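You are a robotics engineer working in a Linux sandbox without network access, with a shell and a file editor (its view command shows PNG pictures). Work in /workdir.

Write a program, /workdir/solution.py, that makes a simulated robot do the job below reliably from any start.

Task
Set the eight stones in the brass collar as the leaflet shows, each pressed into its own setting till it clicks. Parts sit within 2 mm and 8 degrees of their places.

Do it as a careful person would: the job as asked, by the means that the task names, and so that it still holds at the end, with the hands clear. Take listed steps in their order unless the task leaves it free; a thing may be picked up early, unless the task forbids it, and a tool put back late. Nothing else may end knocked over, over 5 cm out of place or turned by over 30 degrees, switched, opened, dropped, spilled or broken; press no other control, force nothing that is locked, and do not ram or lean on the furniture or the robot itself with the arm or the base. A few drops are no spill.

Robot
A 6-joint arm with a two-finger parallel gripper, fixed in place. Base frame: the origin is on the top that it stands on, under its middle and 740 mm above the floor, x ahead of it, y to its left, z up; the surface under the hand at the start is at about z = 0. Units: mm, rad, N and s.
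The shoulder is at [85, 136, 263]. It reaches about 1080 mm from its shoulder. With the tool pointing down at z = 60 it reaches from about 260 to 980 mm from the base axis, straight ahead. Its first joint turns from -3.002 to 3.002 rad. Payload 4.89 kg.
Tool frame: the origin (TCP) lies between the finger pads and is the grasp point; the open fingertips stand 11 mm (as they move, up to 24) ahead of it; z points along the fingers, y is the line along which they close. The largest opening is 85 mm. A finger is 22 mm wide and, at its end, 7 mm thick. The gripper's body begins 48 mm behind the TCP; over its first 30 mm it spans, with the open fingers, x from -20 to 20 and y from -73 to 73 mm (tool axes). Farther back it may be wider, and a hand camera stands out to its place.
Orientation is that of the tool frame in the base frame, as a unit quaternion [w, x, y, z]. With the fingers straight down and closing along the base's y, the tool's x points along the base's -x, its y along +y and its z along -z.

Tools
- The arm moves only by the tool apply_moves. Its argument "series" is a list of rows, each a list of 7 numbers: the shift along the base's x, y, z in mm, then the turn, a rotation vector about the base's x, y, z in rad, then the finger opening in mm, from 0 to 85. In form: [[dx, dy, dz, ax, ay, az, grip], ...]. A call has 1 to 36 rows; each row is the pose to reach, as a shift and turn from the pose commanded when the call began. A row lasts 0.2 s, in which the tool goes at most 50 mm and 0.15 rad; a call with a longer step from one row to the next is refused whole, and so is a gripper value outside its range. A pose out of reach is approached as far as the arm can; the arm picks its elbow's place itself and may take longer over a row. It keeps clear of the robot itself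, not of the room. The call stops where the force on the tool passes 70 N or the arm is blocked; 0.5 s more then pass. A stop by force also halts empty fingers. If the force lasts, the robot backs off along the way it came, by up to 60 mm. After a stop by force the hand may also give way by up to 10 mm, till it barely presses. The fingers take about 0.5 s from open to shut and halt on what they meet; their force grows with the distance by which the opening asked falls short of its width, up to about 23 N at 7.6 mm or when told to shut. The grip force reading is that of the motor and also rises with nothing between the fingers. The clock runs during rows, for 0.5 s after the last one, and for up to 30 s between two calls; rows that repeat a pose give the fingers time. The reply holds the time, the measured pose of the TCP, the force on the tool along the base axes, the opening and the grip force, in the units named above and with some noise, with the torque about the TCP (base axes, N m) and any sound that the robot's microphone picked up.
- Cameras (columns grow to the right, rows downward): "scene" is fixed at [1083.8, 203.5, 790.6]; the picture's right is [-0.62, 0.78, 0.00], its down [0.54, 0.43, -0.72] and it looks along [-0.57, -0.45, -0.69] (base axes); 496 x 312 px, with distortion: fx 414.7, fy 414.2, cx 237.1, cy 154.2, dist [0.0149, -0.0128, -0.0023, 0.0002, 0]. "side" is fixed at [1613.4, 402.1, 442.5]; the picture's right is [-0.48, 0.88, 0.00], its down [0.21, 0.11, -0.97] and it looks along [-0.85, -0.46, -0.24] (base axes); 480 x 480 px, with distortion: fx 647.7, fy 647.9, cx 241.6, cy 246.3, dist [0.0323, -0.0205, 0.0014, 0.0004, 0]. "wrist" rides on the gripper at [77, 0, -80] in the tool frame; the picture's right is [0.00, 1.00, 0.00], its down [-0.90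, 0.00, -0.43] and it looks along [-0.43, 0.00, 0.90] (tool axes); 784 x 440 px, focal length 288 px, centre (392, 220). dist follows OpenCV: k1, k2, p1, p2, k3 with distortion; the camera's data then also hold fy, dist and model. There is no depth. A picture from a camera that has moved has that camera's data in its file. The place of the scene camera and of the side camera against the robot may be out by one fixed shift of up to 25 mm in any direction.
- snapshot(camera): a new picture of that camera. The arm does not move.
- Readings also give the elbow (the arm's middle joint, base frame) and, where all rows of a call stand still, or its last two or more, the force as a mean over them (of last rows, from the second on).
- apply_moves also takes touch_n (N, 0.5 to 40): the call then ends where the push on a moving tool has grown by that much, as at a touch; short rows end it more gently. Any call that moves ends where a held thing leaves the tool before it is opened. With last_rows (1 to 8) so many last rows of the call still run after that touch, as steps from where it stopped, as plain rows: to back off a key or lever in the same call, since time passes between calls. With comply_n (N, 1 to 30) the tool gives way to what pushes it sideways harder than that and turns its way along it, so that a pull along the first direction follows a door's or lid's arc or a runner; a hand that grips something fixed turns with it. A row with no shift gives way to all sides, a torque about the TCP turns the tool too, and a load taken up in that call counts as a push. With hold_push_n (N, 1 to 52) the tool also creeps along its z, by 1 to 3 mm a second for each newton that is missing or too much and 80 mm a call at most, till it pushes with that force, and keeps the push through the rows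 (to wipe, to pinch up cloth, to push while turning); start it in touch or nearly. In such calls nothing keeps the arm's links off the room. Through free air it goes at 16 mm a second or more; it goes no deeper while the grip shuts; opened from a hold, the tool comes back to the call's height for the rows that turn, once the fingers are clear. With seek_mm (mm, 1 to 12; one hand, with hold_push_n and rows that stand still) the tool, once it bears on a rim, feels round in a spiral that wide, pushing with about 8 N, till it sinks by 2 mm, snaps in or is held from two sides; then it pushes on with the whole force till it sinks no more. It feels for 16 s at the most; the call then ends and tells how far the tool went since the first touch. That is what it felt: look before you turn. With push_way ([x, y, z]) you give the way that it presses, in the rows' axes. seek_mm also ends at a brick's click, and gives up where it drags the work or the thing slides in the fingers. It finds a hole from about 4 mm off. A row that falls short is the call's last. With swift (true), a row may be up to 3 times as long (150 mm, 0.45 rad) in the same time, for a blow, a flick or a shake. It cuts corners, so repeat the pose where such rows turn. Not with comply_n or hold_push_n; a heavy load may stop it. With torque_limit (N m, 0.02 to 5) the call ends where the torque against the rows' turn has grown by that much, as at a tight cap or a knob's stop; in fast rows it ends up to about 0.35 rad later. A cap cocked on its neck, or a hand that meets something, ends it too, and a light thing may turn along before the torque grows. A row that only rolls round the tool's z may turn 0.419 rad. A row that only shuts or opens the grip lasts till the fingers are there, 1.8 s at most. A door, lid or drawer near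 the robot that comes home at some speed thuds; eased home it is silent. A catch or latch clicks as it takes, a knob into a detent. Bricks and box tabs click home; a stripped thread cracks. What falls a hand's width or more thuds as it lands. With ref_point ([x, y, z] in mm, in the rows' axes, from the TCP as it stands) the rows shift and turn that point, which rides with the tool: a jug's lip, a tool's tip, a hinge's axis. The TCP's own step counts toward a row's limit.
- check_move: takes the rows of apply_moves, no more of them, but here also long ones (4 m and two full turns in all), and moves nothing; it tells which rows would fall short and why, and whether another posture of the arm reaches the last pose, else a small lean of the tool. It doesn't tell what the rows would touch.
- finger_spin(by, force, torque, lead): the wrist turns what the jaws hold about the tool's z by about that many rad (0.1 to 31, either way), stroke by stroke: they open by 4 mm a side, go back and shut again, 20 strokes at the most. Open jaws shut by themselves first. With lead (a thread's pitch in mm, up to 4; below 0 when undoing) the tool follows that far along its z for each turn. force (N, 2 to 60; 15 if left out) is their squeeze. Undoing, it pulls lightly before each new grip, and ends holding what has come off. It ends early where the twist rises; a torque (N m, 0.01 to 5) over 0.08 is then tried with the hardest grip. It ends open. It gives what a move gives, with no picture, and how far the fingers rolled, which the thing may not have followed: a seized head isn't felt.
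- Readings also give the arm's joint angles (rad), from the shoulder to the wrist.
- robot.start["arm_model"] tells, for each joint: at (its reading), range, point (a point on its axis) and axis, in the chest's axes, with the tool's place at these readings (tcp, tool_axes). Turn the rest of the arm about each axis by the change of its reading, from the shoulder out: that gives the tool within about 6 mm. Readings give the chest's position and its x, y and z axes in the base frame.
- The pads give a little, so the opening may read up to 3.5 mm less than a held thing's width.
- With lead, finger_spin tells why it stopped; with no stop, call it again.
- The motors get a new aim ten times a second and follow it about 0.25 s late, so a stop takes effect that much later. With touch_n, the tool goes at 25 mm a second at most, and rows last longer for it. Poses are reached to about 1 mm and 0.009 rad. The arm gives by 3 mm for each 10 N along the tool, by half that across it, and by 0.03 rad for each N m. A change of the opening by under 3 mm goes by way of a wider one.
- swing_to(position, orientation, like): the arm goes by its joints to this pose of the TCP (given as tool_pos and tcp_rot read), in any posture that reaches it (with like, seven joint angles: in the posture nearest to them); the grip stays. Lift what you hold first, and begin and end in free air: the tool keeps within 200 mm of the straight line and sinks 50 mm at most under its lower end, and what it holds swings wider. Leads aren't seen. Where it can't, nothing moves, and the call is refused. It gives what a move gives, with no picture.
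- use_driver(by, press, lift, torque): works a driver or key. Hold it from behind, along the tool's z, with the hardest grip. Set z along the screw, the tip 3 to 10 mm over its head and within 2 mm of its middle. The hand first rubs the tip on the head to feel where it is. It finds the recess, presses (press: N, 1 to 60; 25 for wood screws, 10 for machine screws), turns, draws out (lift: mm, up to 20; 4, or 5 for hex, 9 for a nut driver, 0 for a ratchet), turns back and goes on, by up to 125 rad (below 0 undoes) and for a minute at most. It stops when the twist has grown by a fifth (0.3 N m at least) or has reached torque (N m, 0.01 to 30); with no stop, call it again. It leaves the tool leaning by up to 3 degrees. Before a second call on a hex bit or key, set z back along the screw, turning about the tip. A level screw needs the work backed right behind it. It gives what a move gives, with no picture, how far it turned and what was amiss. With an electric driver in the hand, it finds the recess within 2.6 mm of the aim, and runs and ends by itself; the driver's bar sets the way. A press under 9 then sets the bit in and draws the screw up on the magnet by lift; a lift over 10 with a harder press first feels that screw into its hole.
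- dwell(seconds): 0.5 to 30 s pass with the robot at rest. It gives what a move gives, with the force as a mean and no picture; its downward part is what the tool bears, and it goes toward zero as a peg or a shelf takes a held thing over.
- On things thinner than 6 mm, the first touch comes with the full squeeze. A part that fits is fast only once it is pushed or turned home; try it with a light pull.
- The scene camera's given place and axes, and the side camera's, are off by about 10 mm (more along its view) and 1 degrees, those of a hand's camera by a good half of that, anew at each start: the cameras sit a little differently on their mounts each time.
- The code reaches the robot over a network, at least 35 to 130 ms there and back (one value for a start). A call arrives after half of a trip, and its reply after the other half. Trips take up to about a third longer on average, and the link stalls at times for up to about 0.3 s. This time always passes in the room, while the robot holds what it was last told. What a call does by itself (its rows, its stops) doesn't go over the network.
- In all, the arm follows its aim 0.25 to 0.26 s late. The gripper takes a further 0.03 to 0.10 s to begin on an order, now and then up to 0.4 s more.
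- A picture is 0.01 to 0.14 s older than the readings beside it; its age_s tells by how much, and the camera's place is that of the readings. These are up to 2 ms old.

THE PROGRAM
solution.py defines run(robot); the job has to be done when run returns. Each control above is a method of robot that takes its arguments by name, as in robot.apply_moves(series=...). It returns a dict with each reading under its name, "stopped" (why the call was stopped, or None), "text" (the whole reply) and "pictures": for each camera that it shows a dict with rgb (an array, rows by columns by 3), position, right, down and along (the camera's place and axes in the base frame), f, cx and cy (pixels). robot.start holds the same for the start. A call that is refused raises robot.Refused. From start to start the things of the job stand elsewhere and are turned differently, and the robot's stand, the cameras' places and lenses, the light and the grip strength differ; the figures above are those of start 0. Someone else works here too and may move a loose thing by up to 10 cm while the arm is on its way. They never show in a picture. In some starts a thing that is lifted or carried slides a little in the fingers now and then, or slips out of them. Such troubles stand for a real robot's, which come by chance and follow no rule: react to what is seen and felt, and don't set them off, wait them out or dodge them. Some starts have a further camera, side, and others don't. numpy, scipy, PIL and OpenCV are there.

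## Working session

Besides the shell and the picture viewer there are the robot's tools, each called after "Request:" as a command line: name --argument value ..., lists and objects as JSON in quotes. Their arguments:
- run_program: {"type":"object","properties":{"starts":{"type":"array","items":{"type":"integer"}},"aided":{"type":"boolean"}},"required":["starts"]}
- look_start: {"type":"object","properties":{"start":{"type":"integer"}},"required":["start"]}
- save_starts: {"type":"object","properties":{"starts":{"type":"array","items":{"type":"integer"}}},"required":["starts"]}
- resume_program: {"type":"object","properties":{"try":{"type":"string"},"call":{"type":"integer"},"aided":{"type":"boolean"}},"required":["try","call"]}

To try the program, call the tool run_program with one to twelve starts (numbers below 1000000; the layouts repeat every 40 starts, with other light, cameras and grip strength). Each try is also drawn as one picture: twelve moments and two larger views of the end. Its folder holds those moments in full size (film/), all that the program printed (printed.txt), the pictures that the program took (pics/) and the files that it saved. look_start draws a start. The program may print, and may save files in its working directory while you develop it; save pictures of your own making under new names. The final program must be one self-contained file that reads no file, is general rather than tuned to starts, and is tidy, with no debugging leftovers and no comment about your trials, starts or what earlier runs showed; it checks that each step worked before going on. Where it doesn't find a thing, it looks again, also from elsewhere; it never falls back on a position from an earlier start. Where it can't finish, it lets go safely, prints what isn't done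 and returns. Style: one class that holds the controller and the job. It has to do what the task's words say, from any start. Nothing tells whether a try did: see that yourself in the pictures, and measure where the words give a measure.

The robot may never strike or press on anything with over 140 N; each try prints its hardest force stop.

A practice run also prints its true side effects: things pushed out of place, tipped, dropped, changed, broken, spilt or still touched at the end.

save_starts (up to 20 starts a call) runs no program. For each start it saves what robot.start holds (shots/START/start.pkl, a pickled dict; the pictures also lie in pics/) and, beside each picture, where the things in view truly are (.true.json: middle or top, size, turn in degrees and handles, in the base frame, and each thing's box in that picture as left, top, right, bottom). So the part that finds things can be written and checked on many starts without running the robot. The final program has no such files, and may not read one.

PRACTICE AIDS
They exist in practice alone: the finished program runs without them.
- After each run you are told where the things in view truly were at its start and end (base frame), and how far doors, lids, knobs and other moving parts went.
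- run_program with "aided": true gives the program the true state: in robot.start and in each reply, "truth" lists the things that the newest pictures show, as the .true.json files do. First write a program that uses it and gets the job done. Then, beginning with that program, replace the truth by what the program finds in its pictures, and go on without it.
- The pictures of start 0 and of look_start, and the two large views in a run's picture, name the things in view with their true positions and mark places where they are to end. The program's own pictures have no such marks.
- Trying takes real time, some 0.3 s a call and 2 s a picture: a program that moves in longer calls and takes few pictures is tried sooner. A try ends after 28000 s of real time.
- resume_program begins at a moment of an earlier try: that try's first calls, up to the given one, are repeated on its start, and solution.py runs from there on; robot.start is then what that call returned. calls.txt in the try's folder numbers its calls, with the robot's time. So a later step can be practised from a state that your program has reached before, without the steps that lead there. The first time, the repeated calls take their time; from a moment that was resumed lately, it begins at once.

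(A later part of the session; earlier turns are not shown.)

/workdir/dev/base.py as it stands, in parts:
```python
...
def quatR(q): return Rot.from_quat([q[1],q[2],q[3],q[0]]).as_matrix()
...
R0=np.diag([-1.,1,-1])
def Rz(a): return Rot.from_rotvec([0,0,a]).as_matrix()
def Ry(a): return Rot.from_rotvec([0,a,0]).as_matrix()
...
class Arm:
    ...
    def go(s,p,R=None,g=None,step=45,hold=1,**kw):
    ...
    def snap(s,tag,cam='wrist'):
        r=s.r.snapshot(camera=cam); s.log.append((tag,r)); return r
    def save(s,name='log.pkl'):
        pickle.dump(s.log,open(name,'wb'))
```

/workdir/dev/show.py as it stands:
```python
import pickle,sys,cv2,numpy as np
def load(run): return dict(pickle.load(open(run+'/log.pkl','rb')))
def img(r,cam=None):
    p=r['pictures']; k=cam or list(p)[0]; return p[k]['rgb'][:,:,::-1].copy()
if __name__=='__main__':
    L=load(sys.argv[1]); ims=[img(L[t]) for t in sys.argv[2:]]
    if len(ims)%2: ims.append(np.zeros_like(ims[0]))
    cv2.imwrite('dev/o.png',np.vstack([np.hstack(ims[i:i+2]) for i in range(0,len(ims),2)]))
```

View /workdir/dev/o1.png

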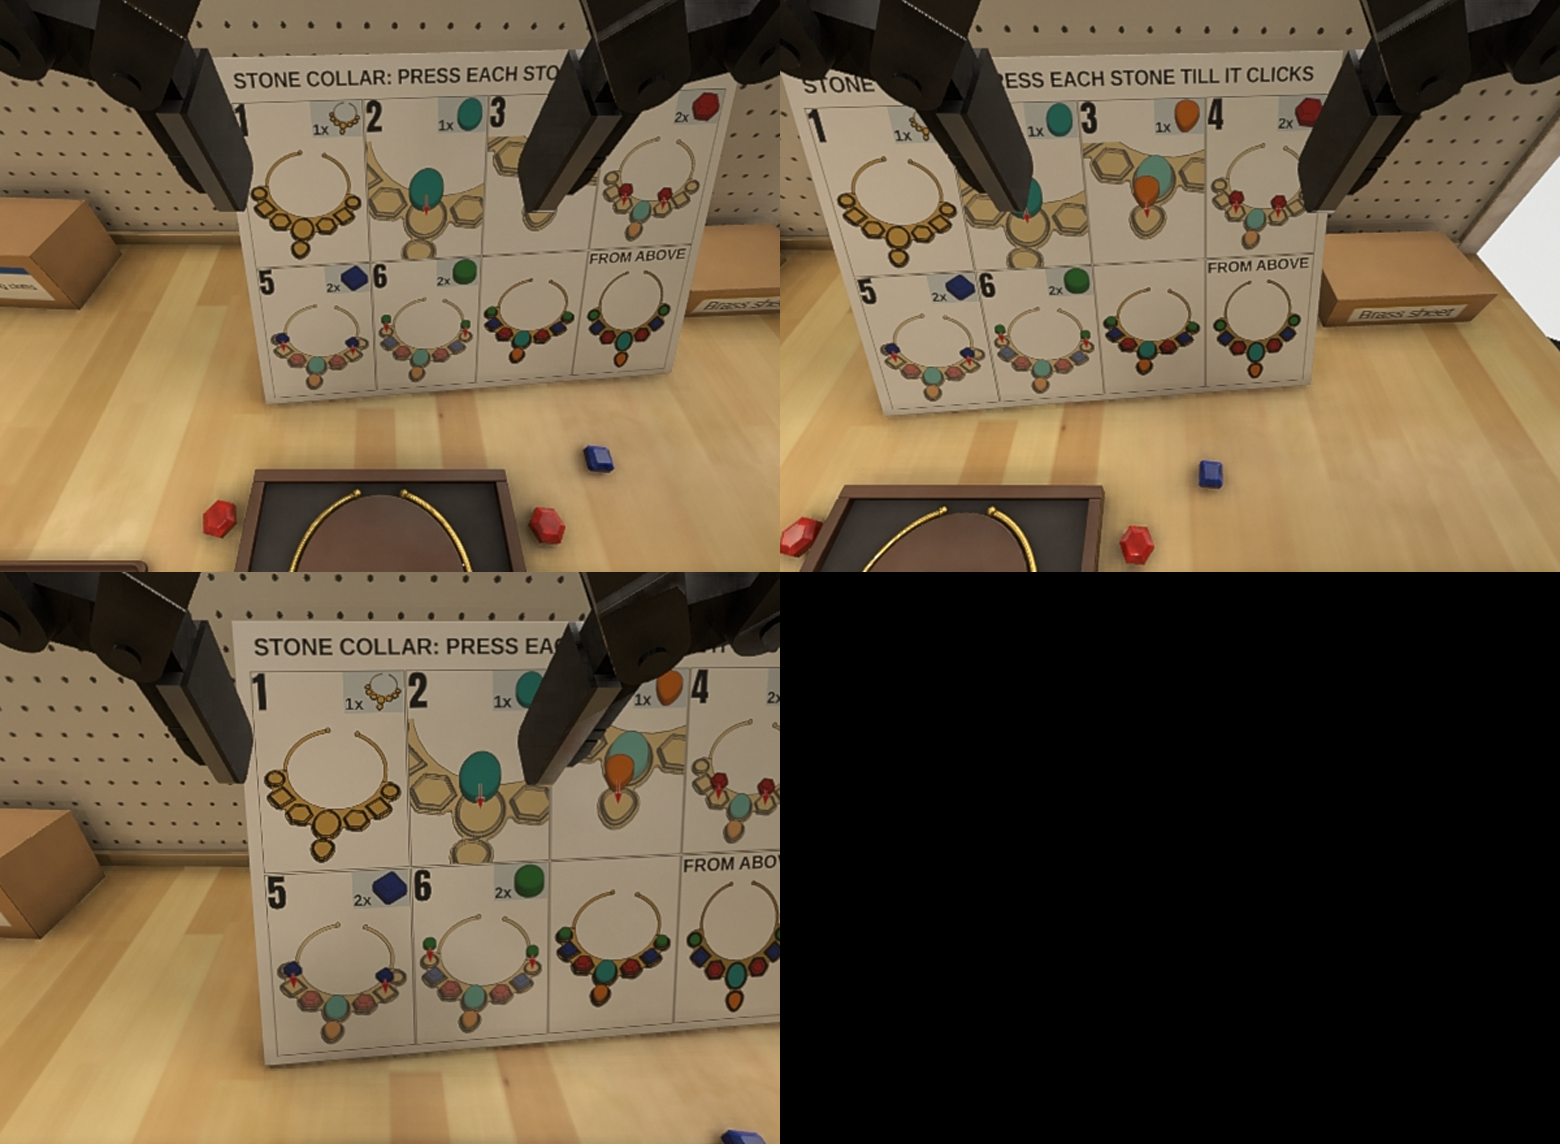

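View /workdir/dev/o.png

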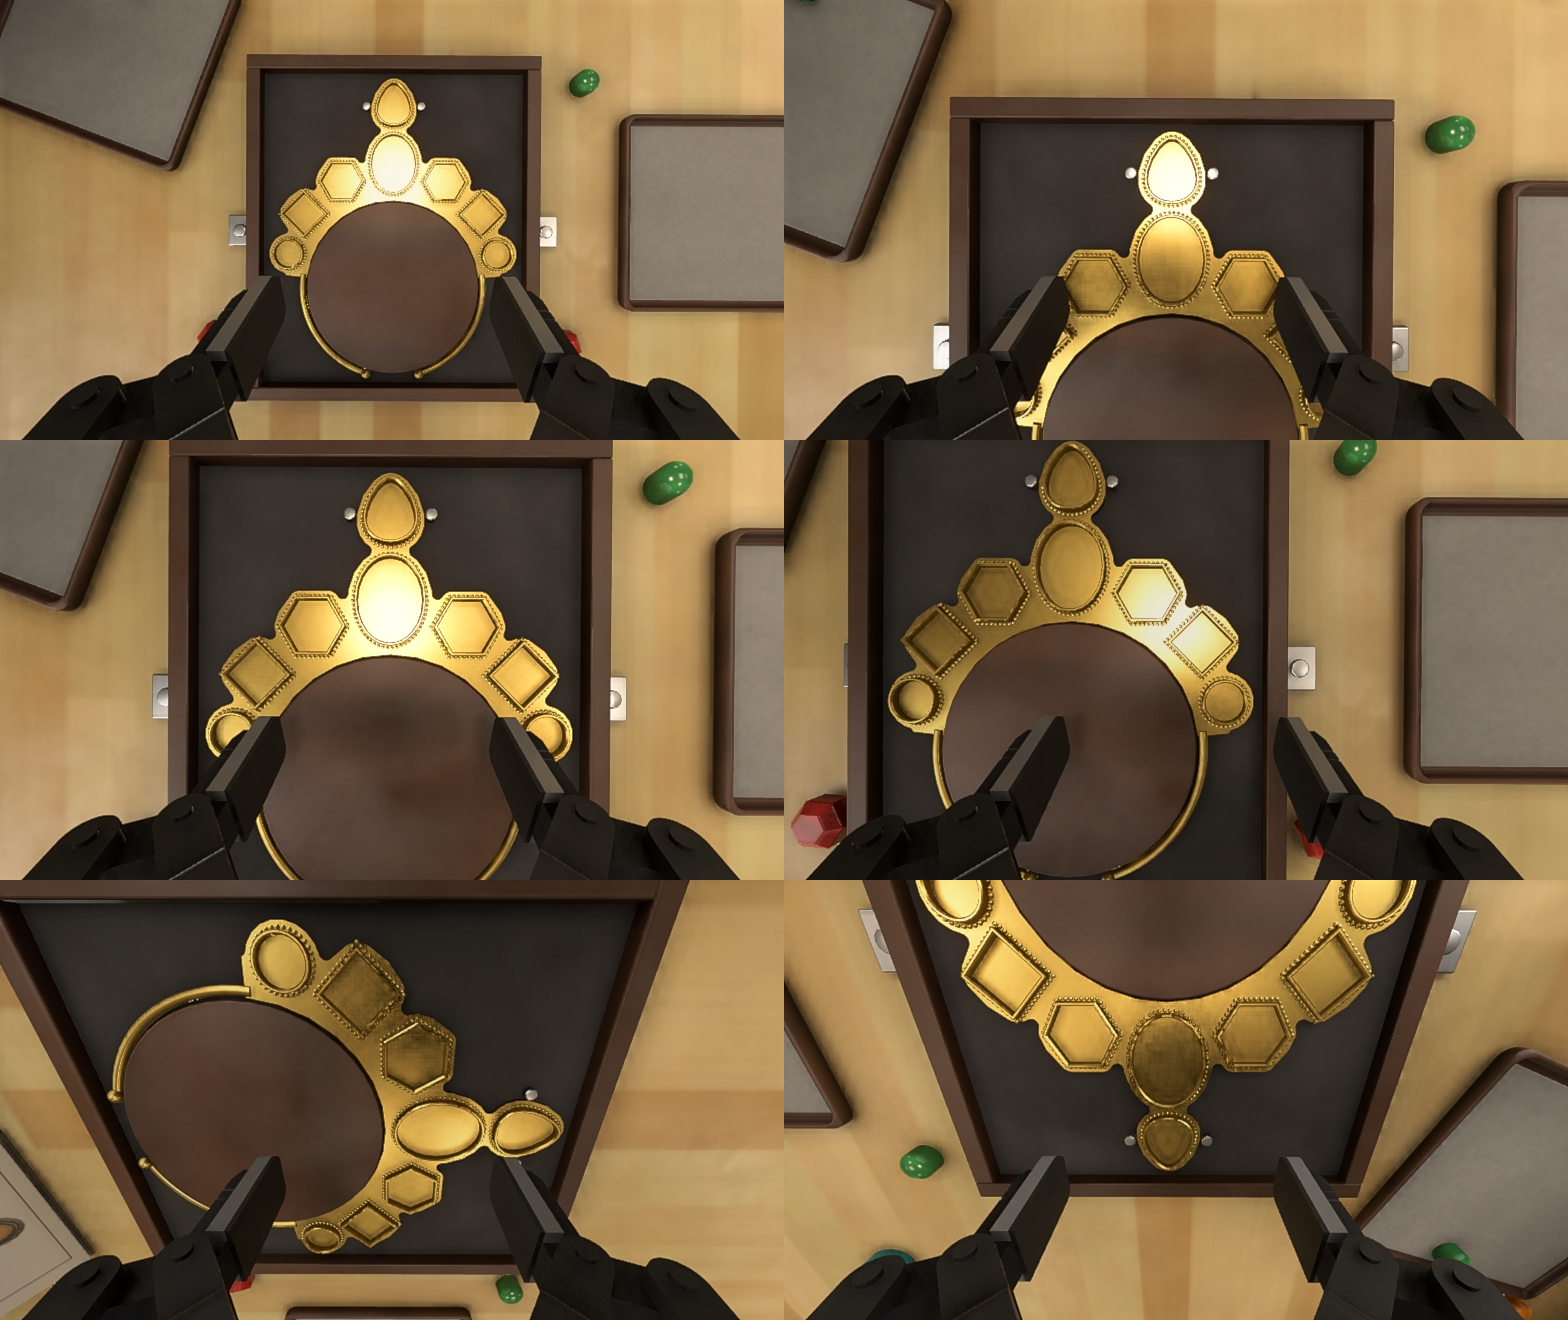

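```bash
cd /workdir; python3 dev/show.py runs/005_start0 turq0 turq1 stand0 stand1
```

```text
(no output)
```

View /workdir/dev/o.png

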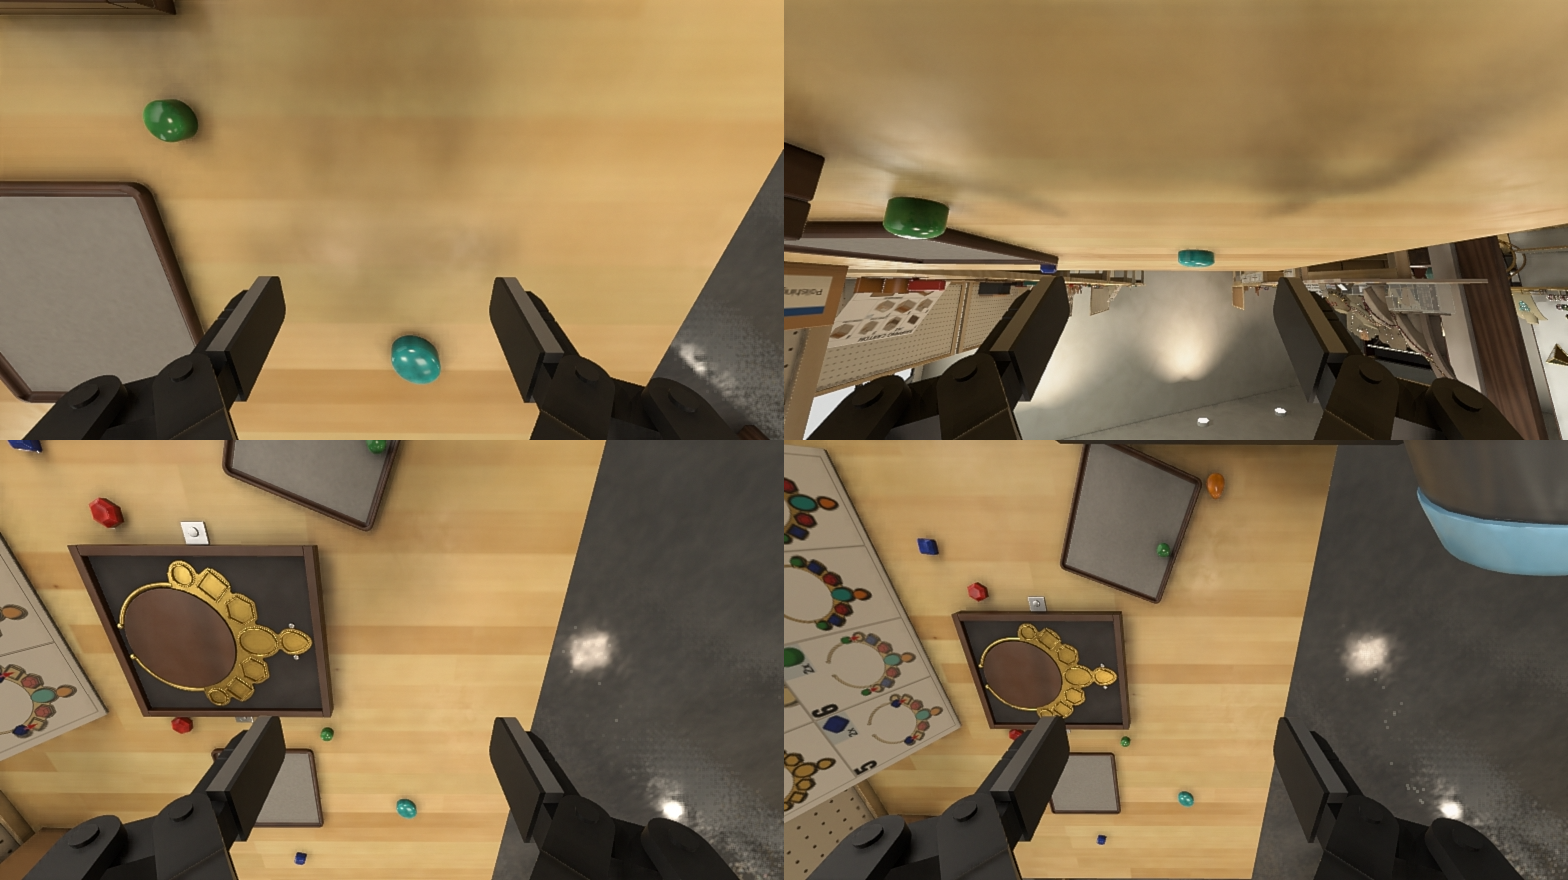

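```bash
cd /workdir; cat > dev/geo.py <<'E'
import sys,pickle,numpy as np,cv2
from scipy.spatial.transform import Rotation as Rot
from scipy.optimize import least_squares
from scipy import ndimage as ndi
from base import *
from show import load,img
class View:
    def __init__(s,pic,cal=None):
        s.rgb=pic['rgb']; s.p0=np.array(pic['position'],float)
        R=np.array([pic['right'],pic['down'],pic['along']],float).T
        u,_,vt=np.linalg.svd(R); s.R0=u@vt
        s.f0=pic['f']; s.c=np.array([pic['cx'],pic['cy']]); s.set(np.zeros(7) if cal is None else cal)
    def set(s,cal):
        s.p=s.p0+s.R0@cal[:3]; s.R=s.R0@Rot.from_rotvec(cal[3:6]).as_matrix(); s.f=s.f0*(1+(cal[6] if len(cal)>6 else 0))
    def proj(s,P):
        q=(np.asarray(P,float)-s.p)@s.R
        return q[...,:2]/q[...,2:3]*s.f+s.c
    def back(s,uv,z):
        uv=np.asarray(uv,float)
        d=np.concatenate([(uv-s.c)/s.f,np.ones(uv.shape[:-1]+(1,))],-1)@s.R.T
        return s.p+d*((z-s.p[2])/d[...,2])[...,None]
    def rect(s,x0,x1,y0,y1,z,res,interp=cv2.INTER_CUBIC):
        X,Y=np.meshgrid(np.arange(x0,x1,res),np.arange(y1,y0,-res))
        uv=s.proj(np.stack([X,Y,np.full_like(X,z,dtype=float)],-1)).astype(np.float32)
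        return cv2.remap(s.rgb,uv[...,0],uv[...,1],interp)
E
cd dev; python3 - <<'E'
from geo import *
for s in range(8):
    d=pickle.load(open(f'../shots/{s}/start.pkl','rb')); v=View(d['pictures']['wrist']); R=quatR(d['tcp_rot'])
    print(R.T@(v.p-d['tool_pos']),(R.T@v.R).round(4).T.tolist(),np.array(d['arm_model']['tcp'])+d['chest position']-d['tool_pos'])
L=load('../runs/005_start0')
for t,r in L.items():
    if 'pose' in r:
        v=View(r['pictures']['wrist']); R=quatR(r['pose']['tcp_rot'])
        print(t,(R.T@(v.p-r['pose']['tool_pos'])).round(2),(R.T@v.R).round(4).T.tolist())
v=View(L['top0']['pictures']['wrist'])
print(v.back([[247,56],[541,57],[540,400],[246,400],[366,107],[421,107]],22))
im=cv2.resize(img(L['top2'])[0:330,150:630],None,fx=3.2,fy=3.2,interpolation=cv2.INTER_CUBIC); cv2.imwrite('o.png',im)
E
```

```text
[ 76.9   0.6 -80.2] [[0.0006, 1.0, 0.0005], [-0.9026, 0.0008, -0.4305], [-0.4305, -0.0001, 0.9026]] [-5.68434189e-14 -2.00000000e-01  2.00000000e-01]
[ 76.8  -0.2 -80.5] [[-0.0011, 1.0, 0.001], [-0.9028, -0.0006, -0.43], [-0.43, -0.0013, 0.9028]] [0.  0.2 0.2]
[ 76.86004644   0.2        -79.94643995] [[-0.0019, 1.0, -0.0001], [-0.9021, -0.0018, -0.4315], [-0.4315, -0.0008, 0.9021]] [ 5.68434189e-14 -1.00000000e-01  5.68434189e-14]
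[ 7.74000452e+01  5.48000452e-02 -8.03000000e+01] [[-0.0017, 1.0, 0.0016], [-0.9036, -0.0008, -0.4284], [-0.4284, -0.0022, 0.9036]] [ 0.1 -0.1  0.2]
[ 76.7   0.  -80.1] [[-0.0004, 1.0, -0.0011], [-0.903, -0.0009, -0.4297], [-0.4297, 0.0008, 0.903]] [-0.2  0.   0.1]
[ 76.8  -0.4 -80.3] [[0.0001, 1.0, -0.0007], [-0.9025, -0.0002, -0.4307], [-0.4307, 0.0006, 0.9025]] [0.  0.  0.1]
[ 76.999246     0.45399925 -80.        ] [[-0.0013, 1.0, 0.0007], [-0.903, -0.0009, -0.4297], [-0.4297, -0.0012, 0.903]] [ 0.1 -0.3  0. ]
[ 76.4  -0.2 -79.8] [[0.0003, 1.0, -0.0006], [-0.9022, -0.0, -0.4314], [-0.4314, 0.0007, 0.9022]] [ 0.   0.  -0.1]
leaf1 [ 7.734e+01  8.000e-02 -8.020e+01] [[-0.0, 1.0, -0.0013], [-0.9026, -0.0006, -0.4304], [-0.4304, 0.0012, 0.9026]]
leaf2 [ 77.42  -0.2  -80.47] [[0.0016, 1.0, 0.0004], [-0.9019, 0.0016, -0.4319], [-0.4319, 0.0003, 0.9019]]
leaf3 [ 77.12   0.17 -80.55] [[0.0014, 1.0, -0.0015], [-0.9031, 0.0006, -0.4295], [-0.4295, 0.002, 0.9031]]
top0 [ 77.36  -0.17 -80.  ] [[0.001, 1.0, 0.0004], [-0.902, 0.0011, -0.4318], [-0.4318, 0.0, 0.902]]
top1 [ 77.36   0.13 -79.78] [[0.0011, 1.0, 0.0004], [-0.902, 0.0012, -0.4318], [-0.4318, 0.0001, 0.902]]
top2 [ 77.77  -0.17 -79.7 ] [[0.0013, 1.0, 0.0], [-0.9021, 0.0012, -0.4316], [-0.4316, 0.0005, 0.9021]]
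top3 [ 77.53  -0.09 -79.49] [[0.0001, 1.0, 0.0001], [-0.9022, 0.0001, -0.4313], [-0.4313, -0.0001, 0.9022]]
top4 [ 77.45   0.08 -79.69] [[0.001, 1.0, 0.001], [-0.9019, 0.0014, -0.432], [-0.432, -0.0005, 0.9019]]
top5 [ 77.54  -0.22 -79.65] [[0.0011, 1.0, 0.001], [-0.9019, 0.0014, -0.4319], [-0.4319, -0.0004, 0.9019]]
r0 [ 77.1    0.61 -80.3 ] [[0.0016, 1.0, -0.0001], [-0.9024, 0.0014, -0.4309], [-0.4309, 0.0008, 0.9024]]
r90 [ 76.41  -0.29 -80.29] [[0.0007, 1.0, -0.0006], [-0.9033, 0.0004, -0.4289], [-0.4289, 0.0008, 0.9033]]
turq0 [ 76.9    0.45 -80.2 ] [[0.0013, 1.0, 0.0], [-0.903, 0.0012, -0.4296], [-0.4296, 0.0005, 0.903]]
turq1 [ 77.23   0.31 -79.88] [[0.0019, 1.0, -0.001], [-0.9019, 0.0013, -0.4319], [-0.4319, 0.0018, 0.9019]]
stand0 [ 77.3    0.77 -80.1 ] [[0.0007, 1.0, 0.0015], [-0.9028, 0.0012, -0.43], [-0.43, -0.0011, 0.9028]]
stand1 [ 77.     0.87 -80.2 ] [[0.0006, 1.0, 0.0016], [-0.9028, 0.0012, -0.4301], [-0.4301, -0.0012, 0.9028]]
[[ 345.93465666 -182.24713249   22.        ]
 [ 551.46136865 -181.8937774    22.        ]
 [ 552.44403687 -423.19331687   22.        ]
 [ 345.11958591 -423.41233453   22.        ]
 [ 429.0419462  -217.36083473   22.        ]
 [ 467.5391028  -217.18699865   22.        ]]
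```

View /workdir/dev/o.png

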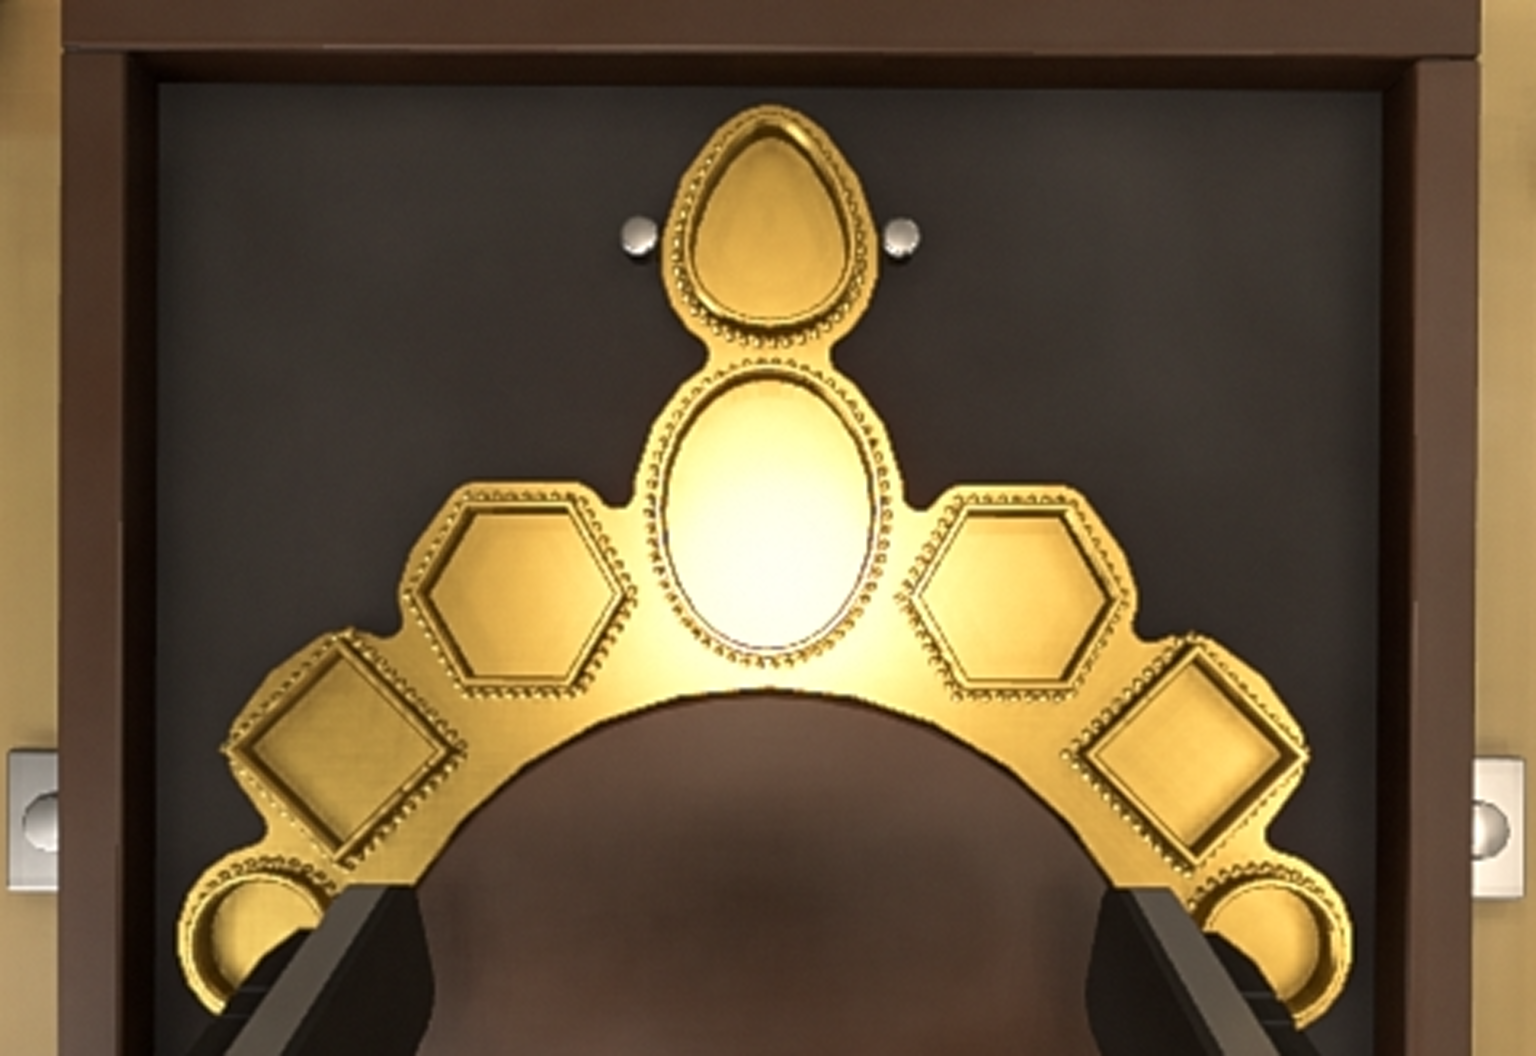

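```bash
cd /workdir/dev; cat > ba0.py <<'E'
from geo import *
L=load('../runs/005_start0'); L4=load('../runs/004_start0')
tags=['top0','top1','top2','top3','top4','top5','r0','r90','stand0']
V=[View(L[t]['pictures']['wrist']) for t in tags]+[View(L4[t]['pictures']['wrist']) for t in ['a','b','d','e']]
tags+=['a','b','d','e']
fm=np.zeros((440,784),np.uint8)
cv2.fillPoly(fm,[np.array([[252,270],[286,270],[293,315],[250,410],[245,440],[0,440],[60,375],[150,360],[215,300]])],1)
cv2.fillPoly(fm,[np.array([[523,270],[488,270],[482,315],[520,410],[525,440],[784,440],[700,372],[610,360],[560,300]])],1)
fm=cv2.dilate(fm,np.ones((7,7)))
# initial outline
res=0.2
r=V[0].rect(350,550,-430,-180,16,res).astype(np.float32)
m=(cv2.GaussianBlur(r[...,0],(0,0),1.5)>125).astype(np.uint8)
n,lab,st,_=cv2.connectedComponentsWithStats(m)
k=lab[int((-180+255)/res),int(100/res)]
m=(lab==k).astype(np.uint8); m=cv2.morphologyEx(m,cv2.MORPH_OPEN,cv2.getStructuringElement(2,(19,19)))
m=cv2.morphologyEx(m,cv2.MORPH_CLOSE,cv2.getStructuringElement(2,(9,9)))
c=max(cv2.findContours(m,0,cv2.CHAIN_APPROX_NONE)[0],key=len)[:,0].astype(float)
P=np.c_[350+c[:,0]*res,-180-c[:,1]*res]
P=ndi.gaussian_filter1d(P,4,axis=0,mode='wrap')
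d=np.r_[0,np.cumsum(np.linalg.norm(np.diff(P,axis=0),axis=1))]
s=np.arange(0,d[-1],1.5); P=np.c_[np.interp(s,d,P[:,0]),np.interp(s,d,P[:,1])]
def normals(P):
    T=np.roll(P,-1,0)-np.roll(P,1,0); T/=np.linalg.norm(T,axis=1)[:,None]
    N=np.c_[T[:,1],-T[:,0]]
    if np.sum(P[:,0]*np.roll(P[:,1],-1)-P[:,1]*np.roll(P[:,0],-1))<0: N=-N
    return N
def measure(v,ch,X,N,w):
    uv=v.proj(X); T=np.c_[-N[:,1],N[:,0],0*N[:,0]]
    t=v.proj(X+0.1*T)-uv; t/=np.linalg.norm(t,axis=1)[:,None]
    n=np.c_[t[:,1],-t[:,0]]; o=v.proj(X+0.1*np.c_[N,0*N[:,0]])-uv; n*=np.sign((n*o).sum(1))[:,None]
    s=np.arange(-w-1,w+1.01,0.25)
    q=uv[:,None]+n[:,None]*s[None,:,None]
    pr=ndi.map_coordinates(ch,[q[...,1],q[...,0]],order=3,mode='nearest')
    g=-ndi.gaussian_filter1d(pr,2.0,axis=1,order=1)
    g[:,:4]=0;g[:,-4:]=0
    k=g.argmax(1).clip(1,len(s)-2); i=np.arange(len(k))
    a,b,c=g[i,k-1],g[i,k],g[i,k+1]
    off=s[k]+0.25*0.5*(a-c)/np.minimum(a-2*b+c,-1e-6)
    e=uv+n*off[:,None]
    ok=(uv[:,0]>4)&(uv[:,0]<779)&(uv[:,1]>4)&(uv[:,1]<435)
    ok&=fm[uv[:,1].clip(0,439).astype(int),uv[:,0].clip(0,783).astype(int)]==0
    ok&=(b>0.03)&(k>4)&(k<len(s)-5)
    return e,n,ok
CH=[np.log(np.minimum(v.rgb[...,0].astype(float),255)+10) for v in V]
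CH=[np.sqrt(v.rgb[...,0].astype(float))/6 for v in V]
import scipy.sparse as sp
x=np.r_[np.zeros(7),16,13]
for it,w in enumerate([12,8,5,3,2,2]):
    N=normals(P); M=[]
    for v,ch in zip(V,CH):
        v.set(x[:7]); face=((v.p[:2]-P)*N).sum(1)>0
        X=np.c_[P,np.where(face,x[8],x[7])]
        e,n,ok=measure(v,ch,X,N,w)
        ok&=np.hypot(P[:,0]-450,P[:,1]+345)>68
        M.append((e,n,ok,face))
    def f(y):
        out=[]
        Q=P+N*y[9:,None]
        for v,(e,n,ok,face) in zip(V,M):
            v.set(y[:7]); out.append((((v.proj(np.c_[Q,np.where(face,y[8],y[7])])-e)*n).sum(1))[ok])
        return np.concatenate(out+[y[9:]*0.02,[y[6]*100,(y[8]-13.3)*0.3]])
    rows=np.concatenate([np.nonzero(m[2])[0] for m in M]+[np.arange(len(P))])
    S=sp.lil_matrix((len(rows)+2,9+len(P))); S[:,:9]=1; S[np.arange(len(rows)),9+rows]=1
    r=least_squares(f,np.r_[x,np.zeros(len(P))],jac_sparsity=S,loss='soft_l1',f_scale=0.3,x_scale='jac',max_nfev=40)
    x=r.x[:9]; P=P+N*ndi.gaussian_filter1d(r.x[9:],0.5 if it>3 else 1.5)[:,None]
    print(x.round(4),np.median(abs(r.fun[:-len(P)])))
k=0
for t,m in zip(tags,M):
    n=m[2].sum(); print(t,n,np.median(abs(r.fun[k:k+n])).round(3),np.median(r.fun[k:k+n]).round(3)); k+=n
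pickle.dump((x,P),open('ba0.pkl','wb'))
E
time python3 ba0.py
```

```text
[ 2.28280e+00  7.42100e-01 -2.46920e+00  3.00000e-03 -2.30000e-03
 -2.70000e-03  3.00000e-03  1.66018e+01  1.63287e+01] 0.2103305027597008
[ 2.36260e+00  7.29300e-01 -2.36790e+00  3.10000e-03 -2.60000e-03
 -2.60000e-03  2.70000e-03  1.64898e+01  1.64289e+01] 0.16958569435349446
[ 2.35850e+00  7.20800e-01 -2.36080e+00  3.10000e-03 -2.70000e-03
 -2.50000e-03  2.60000e-03  1.64936e+01  1.64071e+01] 0.1639065215823209
[ 2.34290e+00  7.09500e-01 -2.36960e+00  3.00000e-03 -2.60000e-03
 -2.50000e-03  2.50000e-03  1.65127e+01  1.63931e+01] 0.16162700908220476
[ 2.34600e+00  7.04200e-01 -2.37170e+00  2.90000e-03 -2.60000e-03
 -2.60000e-03  2.50000e-03  1.65150e+01  1.63959e+01] 0.15611332599750402
[ 2.34760e+00  7.11200e-01 -2.39310e+00  3.00000e-03 -2.60000e-03
 -2.50000e-03  2.60000e-03  1.65301e+01  1.63802e+01] 0.15701021707321175
top0 284 0.216 -0.013
top1 149 0.273 0.182
top2 265 0.223 -0.202
top3 298 0.114 0.051
top4 291 0.113 -0.005
top5 240 0.196 0.167
r0 282 0.173 -0.123
r90 264 0.185 0.16
stand0 307 0.264 -0.068
a 307 0.136 -0.101
b 307 0.128 -0.003
d 287 0.131 -0.072
e 227 0.11 0.049
real	0m2.857s
user	0m2.453s
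sys	0m0.282s
```

```bash
cd /workdir/dev; cat > r1.py <<'E'
from geo import *
L=load('../runs/005_start0'); L4=load('../runs/004_start0')
x,P=pickle.load(open('ba0.pkl','rb'))
tags=['top0','top1','top2','top3','top4','top5','r0','r90']
V=[View(L[t]['pictures']['wrist'],x[:7]) for t in tags]+[View(L4[t]['pictures']['wrist'],x[:7]) for t in ['d','e']]
fm=np.zeros((440,784),np.uint8)
cv2.fillPoly(fm,[np.array([[252,270],[286,270],[293,315],[250,410],[245,440],[0,440],[60,375],[150,360],[215,300]])],1)
cv2.fillPoly(fm,[np.array([[523,270],[488,270],[482,315],[520,410],[525,440],[784,440],[700,372],[610,360],[560,300]])],1)
res=0.1
out=[]
for z in (16.4,20.5):
    acc=0;W=0
    for v in V:
        rgb=v.rgb
        g=np.log(rgb[...,0].astype(np.float32)+10); g=np.abs(g-cv2.GaussianBlur(g,(0,0),1.5))
        v.rgb=g; r=v.rect(430,545,-345,-190,z,res)
        v.rgb=(1-fm).astype(np.float32); w=v.rect(430,545,-345,-190,z,res,cv2.INTER_NEAREST); v.rgb=rgb
        acc=acc+r*w; W=W+w
    out.append(np.clip(acc/np.maximum(W,1)*1500,0,255).astype(np.uint8))
cv2.imwrite('o.png',cv2.resize(np.hstack(out),None,fx=0.7,fy=0.7,interpolation=cv2.INTER_AREA))
print(P.min(0),P.max(0))
E
python3 r1.py
```

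```text
[ 360.09501622 -338.06049114] [ 539.83935476 -193.12346266]
```

View /workdir/dev/o.png

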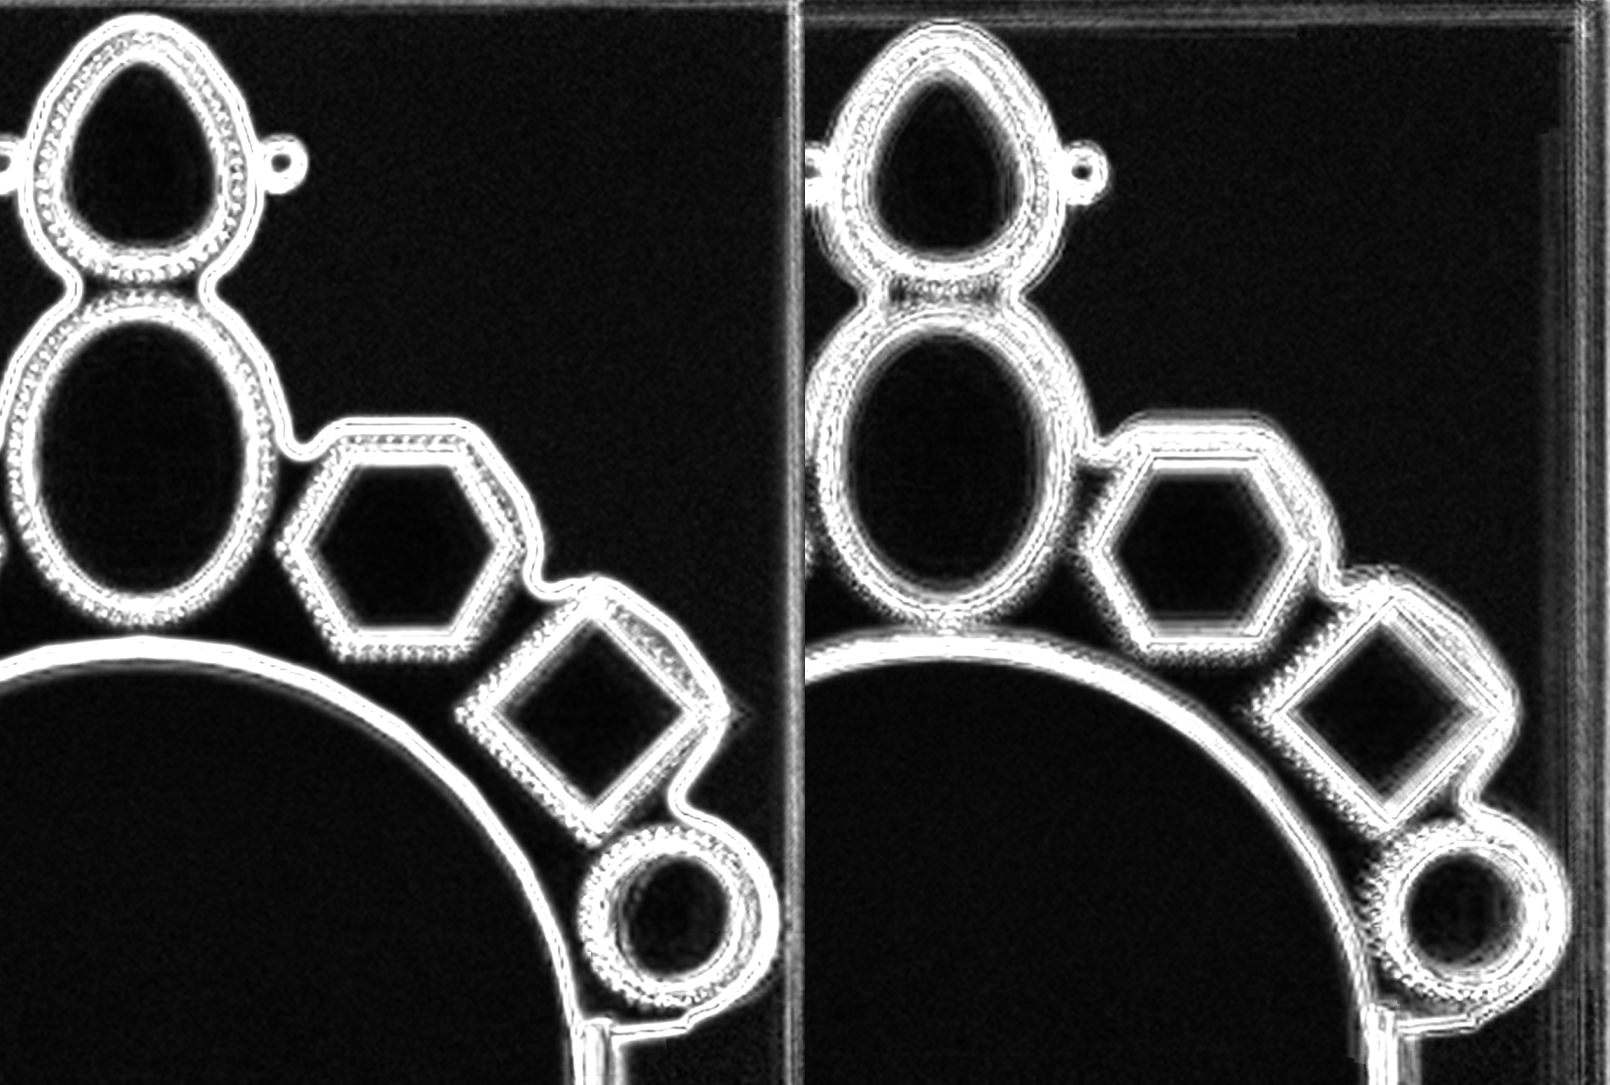

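```bash
cd /workdir; cat dev/base.py > solution.py; cat >> solution.py <<'E'
def run(robot):
    a=Arm(robot)
    T={}
    def S(tag):
        r=a.snap(tag); r['pose']={k:a.last[k] for k in ('tool_pos','tcp_rot','opening','joint angles')}
        for t in r['truth']: T.setdefault(t['name'],[]).append(t)
        print(tag,a.last['tool_pos'],a.last['stopped'])
        return r
    def near(name,p,r):
        return np.array(min([t for t in r['truth'] if name in t['name']],key=lambda t:np.hypot(*(np.array(t['centre'][:2])-p[:2])))['centre'],float)
    def view(tag,c,az,tilt,dist):
        # camera looks at c; az: direction in which it looks; tilt from the vertical
        R=Rz(az)@R0@Ry(0.444-tilt)
        al=R@np.array([-0.43,0,0.903]); dn=R@np.array([-0.903,0,-0.43])
        cam=np.array(c)-al*dist+dn*0.0*dist
        p=cam-R@np.array([77,0,-80.])
        a.go(a.p+[0,0,max(0,120-a.p[2])]); a.go([p[0],p[1],max(p[2],120)],R); a.go(p,hold=2)
        return S(tag)
    a.go([400,-300,340]); a.go([430,-200,250]); r=S('s')
    c=near('collar',np.array([450,-250]),r); print(c)
    for i,(az,t,d) in enumerate([(-2.36,0,200),(-0.8,0.1,170),(0.8,0.4,190),(-2.36,0.6,180),(-0.8,0.6,190)]):
        view('cal%d'%i,c,az,t,d)
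    for name,p in [('amber',[432,-21]),('coral',[508,-66]),('lapis',[619,-99]),('jade',[652,-186]),('turq',[761,-551])]:
        a.go([a.p[0],a.p[1],150]); a.go([p[0],p[1],150],R0); r=S(name+'_f'); c=near(name,np.array(p),r)
        for i,(az,t,d) in enumerate([(0,0,135),(-1.57,0,135),(-1.57,0.7,140),(-0.8,0.7,140),(0,0.7,140),(0.8,0.7,140),(0.8,1.15,150),(0,1.15,150)]):
            r=view(name+'%d'%i,c,az,t,d); c=near(name,c,r)
    a.go([a.p[0],a.p[1],150]); a.go([700,-30,150],R0); 
    a.go([600,20,60],R0,hold=2)
    print('small steps')
    for ax in range(3):
        for st in [0.5]*6+[-0.5]*8+[2,-2]:
            d=np.zeros(3); d[ax]=st; r=a.go(a.p+d,hold=0); print(ax,st,(np.array(r['tool_pos'])-a.p).round(1),r['tool_pos'],r['t'])
    a.save()
E
```

```text
(no output)
```

Request:
run_program --starts '[10]' --aided true

```text
start 10: the program ran to its end; ended at 265 s after 249 calls; force stops 5, the hardest at 116 N; side effects: none; picture: runs/006_start10/film.png
truly, at the start (base frame, mm): oval turquoise stone middle [761.0, -551.0, 7.0], turned 123.0 degrees; teardrop amber stone middle [432.0, -21.0, 7.0], turned 2.0 degrees; six-sided coral stone middle [508.0, -66.0, 7.0], turned -41.0 degrees; six-sided coral stone middle [478.0, -423.0, 7.0], turned 62.0 degrees; square lapis stone middle [619.0, -99.0, 7.0], turned 97.0 degrees; square lapis stone middle [222.0, -185.0, 7.0], turned 87.0 degrees; round jade stone middle [652.0, -186.0, 7.0], turned -3.0 degrees; round jade stone middle [391.0, 45.0, 7.0], turned 5.0 degrees; leaflet middle [218.0, -438.0, 133.0], turned 129.0 degrees
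truly, at the end (base frame, mm): oval turquoise stone middle [761.0, -551.0, 7.0], turned 123.0 degrees; teardrop amber stone middle [432.0, -21.0, 7.0], turned 2.0 degrees; six-sided coral stone middle [508.0, -66.0, 7.0], turned -41.0 degrees; six-sided coral stone middle [478.0, -423.0, 7.0], turned 62.0 degrees; square lapis stone middle [619.0, -99.0, 7.0], turned 97.0 degrees; square lapis stone middle [222.0, -185.0, 7.0], turned 87.0 degrees; round jade stone middle [652.0, -186.0, 7.0], turned -3.0 degrees; round jade stone middle [391.0, 45.0, 7.0], turned 5.0 degrees; stone tray middle [283.0, -56.0, 5.0], turned 135.0 degrees; brass collar middle [458.0, -249.0, 17.0], turned 135.0 degrees
[-22.4  87.7  28.5] [578.6, 107.7, 88.5] 229.2
0 0.5 [-22.9  87.7  28.5] [578.6, 107.7, 88.5] 230.0
0 0.5 [-22.1  88.1  28.5] [579.9, 108.1, 88.5] 230.8
0 0.5 [-22.6  88.1  28.6] [579.9, 108.1, 88.6] 231.5
0 0.5 [-23.1  88.1  28.5] [579.9, 108.1, 88.5] 232.3
0 -0.5 [-22.6  88.1  28.6] [579.9, 108.1, 88.6] 233.1
0 -0.5 [-22.1  88.1  28.6] [579.9, 108.1, 88.6] 233.8
0 -0.5 [-22.2  88.6  28.3] [579.3, 108.6, 88.3] 234.6
0 -0.5 [-22.2  87.9  28.4] [578.8, 107.9, 88.4] 235.4
0 -0.5 [-21.7  87.9  28.3] [578.8, 107.9, 88.3] 236.1
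0 -0.5 [-22.3  88.3  28.1] [577.7, 108.3, 88.1] 236.9
0 -0.5 [-21.8  88.3  28.1] [577.7, 108.3, 88.1] 237.7
0 -0.5 [-22.6  88.2  29.1] [576.4, 108.2, 89.1] 238.4
0 2 [-22.8  88.2  29.2] [578.2, 108.2, 89.2] 239.2
0 -2 [-21.9  87.8  29.4] [577.1, 107.8, 89.4] 240.0
1 0.5 [-21.9  87.3  29.2] [577.1, 107.8, 89.2] 240.8
1 0.5 [-22.2  88.1  28.8] [576.8, 109.1, 88.8] 241.5
1 0.5 [-22.2  87.6  28.8] [576.8, 109.1, 88.8] 242.3
1 0.5 [-22.   88.1  29.1] [577.0, 110.1, 89.1] 243.1
1 0.5 [-21.9  87.6  29.2] [577.1, 110.1, 89.2] 243.8
1 0.5 [-22.   88.4  29. ] [577.0, 111.4, 89.0] 244.6
1 -0.5 [-22.   88.9  29. ] [577.0, 111.4, 89.0] 245.4
1 -0.5 [-21.9  88.   29.1] [577.1, 110.0, 89.1] 246.2
1 -0.5 [-22.   88.5  29.1] [577.0, 110.0, 89.1] 246.9
1 -0.5 [-22.4  88.1  29. ] [576.6, 109.1, 89.0] 247.7
1 -0.5 [-22.4  88.6  29. ] [576.6, 109.1, 89.0] 248.5
1 -0.5 [-22.3  87.8  29.1] [576.7, 107.8, 89.1] 249.2
1 -0.5 [-22.3  88.3  29.1] [576.7, 107.8, 89.1] 250.0
1 -0.5 [-22.5  87.9  29.2] [576.5, 106.9, 89.2] 250.8
1 2 [-22.4  88.3  28.9] [576.6, 109.3, 88.9] 251.6
1 -2 [-22.5  88.3  29. ] [576.5, 107.3, 89.0] 252.3
2 0.5 [-22.6  88.3  28.4] [576.4, 107.3, 88.9] 253.1
2 0.5 [-22.6  88.   29. ] [576.4, 107.0, 90.0] 253.9
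2 0.5 [-22.7  88.   28.4] [576.3, 107.0, 89.9] 254.7
2 0.5 [-22.6  87.7  28.8] [576.4, 106.7, 90.8] 255.4
2 0.5 [-22.6  87.7  28.2] [576.4, 106.7, 90.7] 256.2
2 0.5 [-22.2  89.   28.7] [576.8, 108.0, 91.7] 257.0
2 -0.5 [-22.2  88.7  28.3] [576.8, 107.7, 90.8] 257.7
2 -0.5 [-22.1  88.7  28.9] [576.9, 107.7, 90.9] 258.5
2 -0.5 [-22.1  88.7  29.4] [576.9, 107.7, 90.9] 259.3
2 -0.5 [-22.   89.   28.8] [577.0, 108.0, 89.8] 260.0
2 -0.5 [-22.   89.   29.4] [577.0, 108.0, 89.9] 260.8
2 -0.5 [-22.6  88.   28.6] [576.4, 107.0, 88.6] 261.6
2 -0.5 [-22.6  88.1  28.1] [576.4, 107.1, 87.6] 262.4
2 -0.5 [-22.5  88.1  28.7] [576.5, 107.1, 87.7] 263.1
2 2 [-22.5  88.1  28.8] [576.5, 107.1, 89.8] 263.9
2 -2 [-22.8  88.   28.5] [576.2, 107.0, 87.5] 264.7
```

```bash
cd /workdir; head -62 runs/006_start10/printed.txt | cut -c1-220
```

```text
s [429.4, -200.1, 250.1] None
[ 458. -249.   17.]
cal0 [432.9, -273.6, 112.0] None
cal1 [477.5, -269.2, 85.1] None
cal2 [457.0, -249.5, 108.8] None
cal3 [463.1, -243.8, 98.1] None
cal4 [463.6, -242.9, 107.2] None
amber_f [463.9, -238.4, 149.7] None
amber0 [501.2, -236.3, 40.4] None
amber1 [467.7, -275.1, 43.4] None
amber2 [463.7, -241.2, 54.9] None
amber3 [466.8, -239.9, 56.4] None
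amber4 [469.1, -235.7, 56.2] None
amber5 [470.5, -236.6, 55.3] None
amber6 [469.6, -236.3, 56.9] None
amber7 [461.9, -216.4, 55.9] None
coral_f [565.5, -262.1, 149.8] None
coral0 [601.9, -263.3, 48.1] stopped in row 4: the force on the tool passed its limit at 70 N (the readings are from after the stop); the commanded pose is now the measured one
coral1 [508.3, -106.9, 64.0] stopped in row 3: the force on the tool passed its limit at 116 N (the readings are from after the stop); the commanded pose is now the measured one
coral2 [508.5, -68.5, 55.1] None
coral3 [510.9, -67.8, 55.2] None
coral4 [512.3, -64.5, 54.3] None
coral5 [511.2, -60.9, 55.5] None
coral6 [488.9, -83.0, 57.3] None
coral7 [481.3, -64.6, 56.6] None
lapis_f [619.5, -98.0, 149.2] None
lapis0 [653.9, -97.8, 49.1] stopped in row 4: the force on the tool passed its limit at 70 N (the readings are from after the stop); the commanded pose is now the measured one
lapis1 [622.5, -134.0, 45.9] stopped in row 4: the force on the tool passed its limit at 70 N (the readings are from after the stop); the commanded pose is now the measured one
lapis2 [618.7, -103.4, 55.7] None
lapis3 [622.1, -102.1, 54.9] None
lapis4 [622.7, -97.6, 55.0] None
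lapis5 [622.2, -95.8, 55.2] None
lapis6 [600.9, -117.7, 55.9] None
lapis7 [591.5, -98.1, 56.6] None
jade_f [651.4, -186.2, 148.5] None
jade0 [687.6, -185.6, 44.3] None
jade1 [651.9, -221.2, 48.7] stopped in row 4: the force on the tool passed its limit at 70 N (the readings are from after the stop); the commanded pose is now the measured one
jade2 [651.6, -190.7, 56.0] None
jade3 [655.5, -189.5, 56.2] None
jade4 [656.5, -185.7, 56.0] None
jade5 [654.8, -183.1, 55.4] None
jade6 [633.8, -205.0, 56.6] None
jade7 [625.6, -185.2, 57.1] None
turq_f [738.4, -494.0, 149.2] None
turq0 [738.0, -493.0, 66.9] None
turq1 [737.3, -492.6, 65.0] None
turq2 [736.9, -462.5, 85.6] None
turq3 [739.9, -461.3, 84.4] None
turq4 [740.8, -460.1, 84.4] None
turq5 [741.2, -459.8, 85.2] None
turq6 [719.5, -481.8, 86.3] None
turq7 [711.9, -462.7, 86.1] None
small steps
0 0.5 [-22.7  88.5  28.2] [577.8, 108.5, 88.2] 228.4
0 0.5 [-22.4  87.7  28.5] [578.6, 107.7, 88.5] 229.2
0 0.5 [-22.9  87.7  28.5] [578.6, 107.7, 88.5] 230.0
0 0.5 [-22.1  88.1  28.5] [579.9, 108.1, 88.5] 230.8
0 0.5 [-22.6  88.1  28.6] [579.9, 108.1, 88.6] 231.5
0 0.5 [-23.1  88.1  28.5] [579.9, 108.1, 88.5] 232.3
0 -0.5 [-22.6  88.1  28.6] [579.9, 108.1, 88.6] 233.1
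0 -0.5 [-22.1  88.1  28.6] [579.9, 108.1, 88.6] 233.8
0 -0.5 [-22.2  88.6  28.3] [579.3, 108.6, 88.3] 234.6
```

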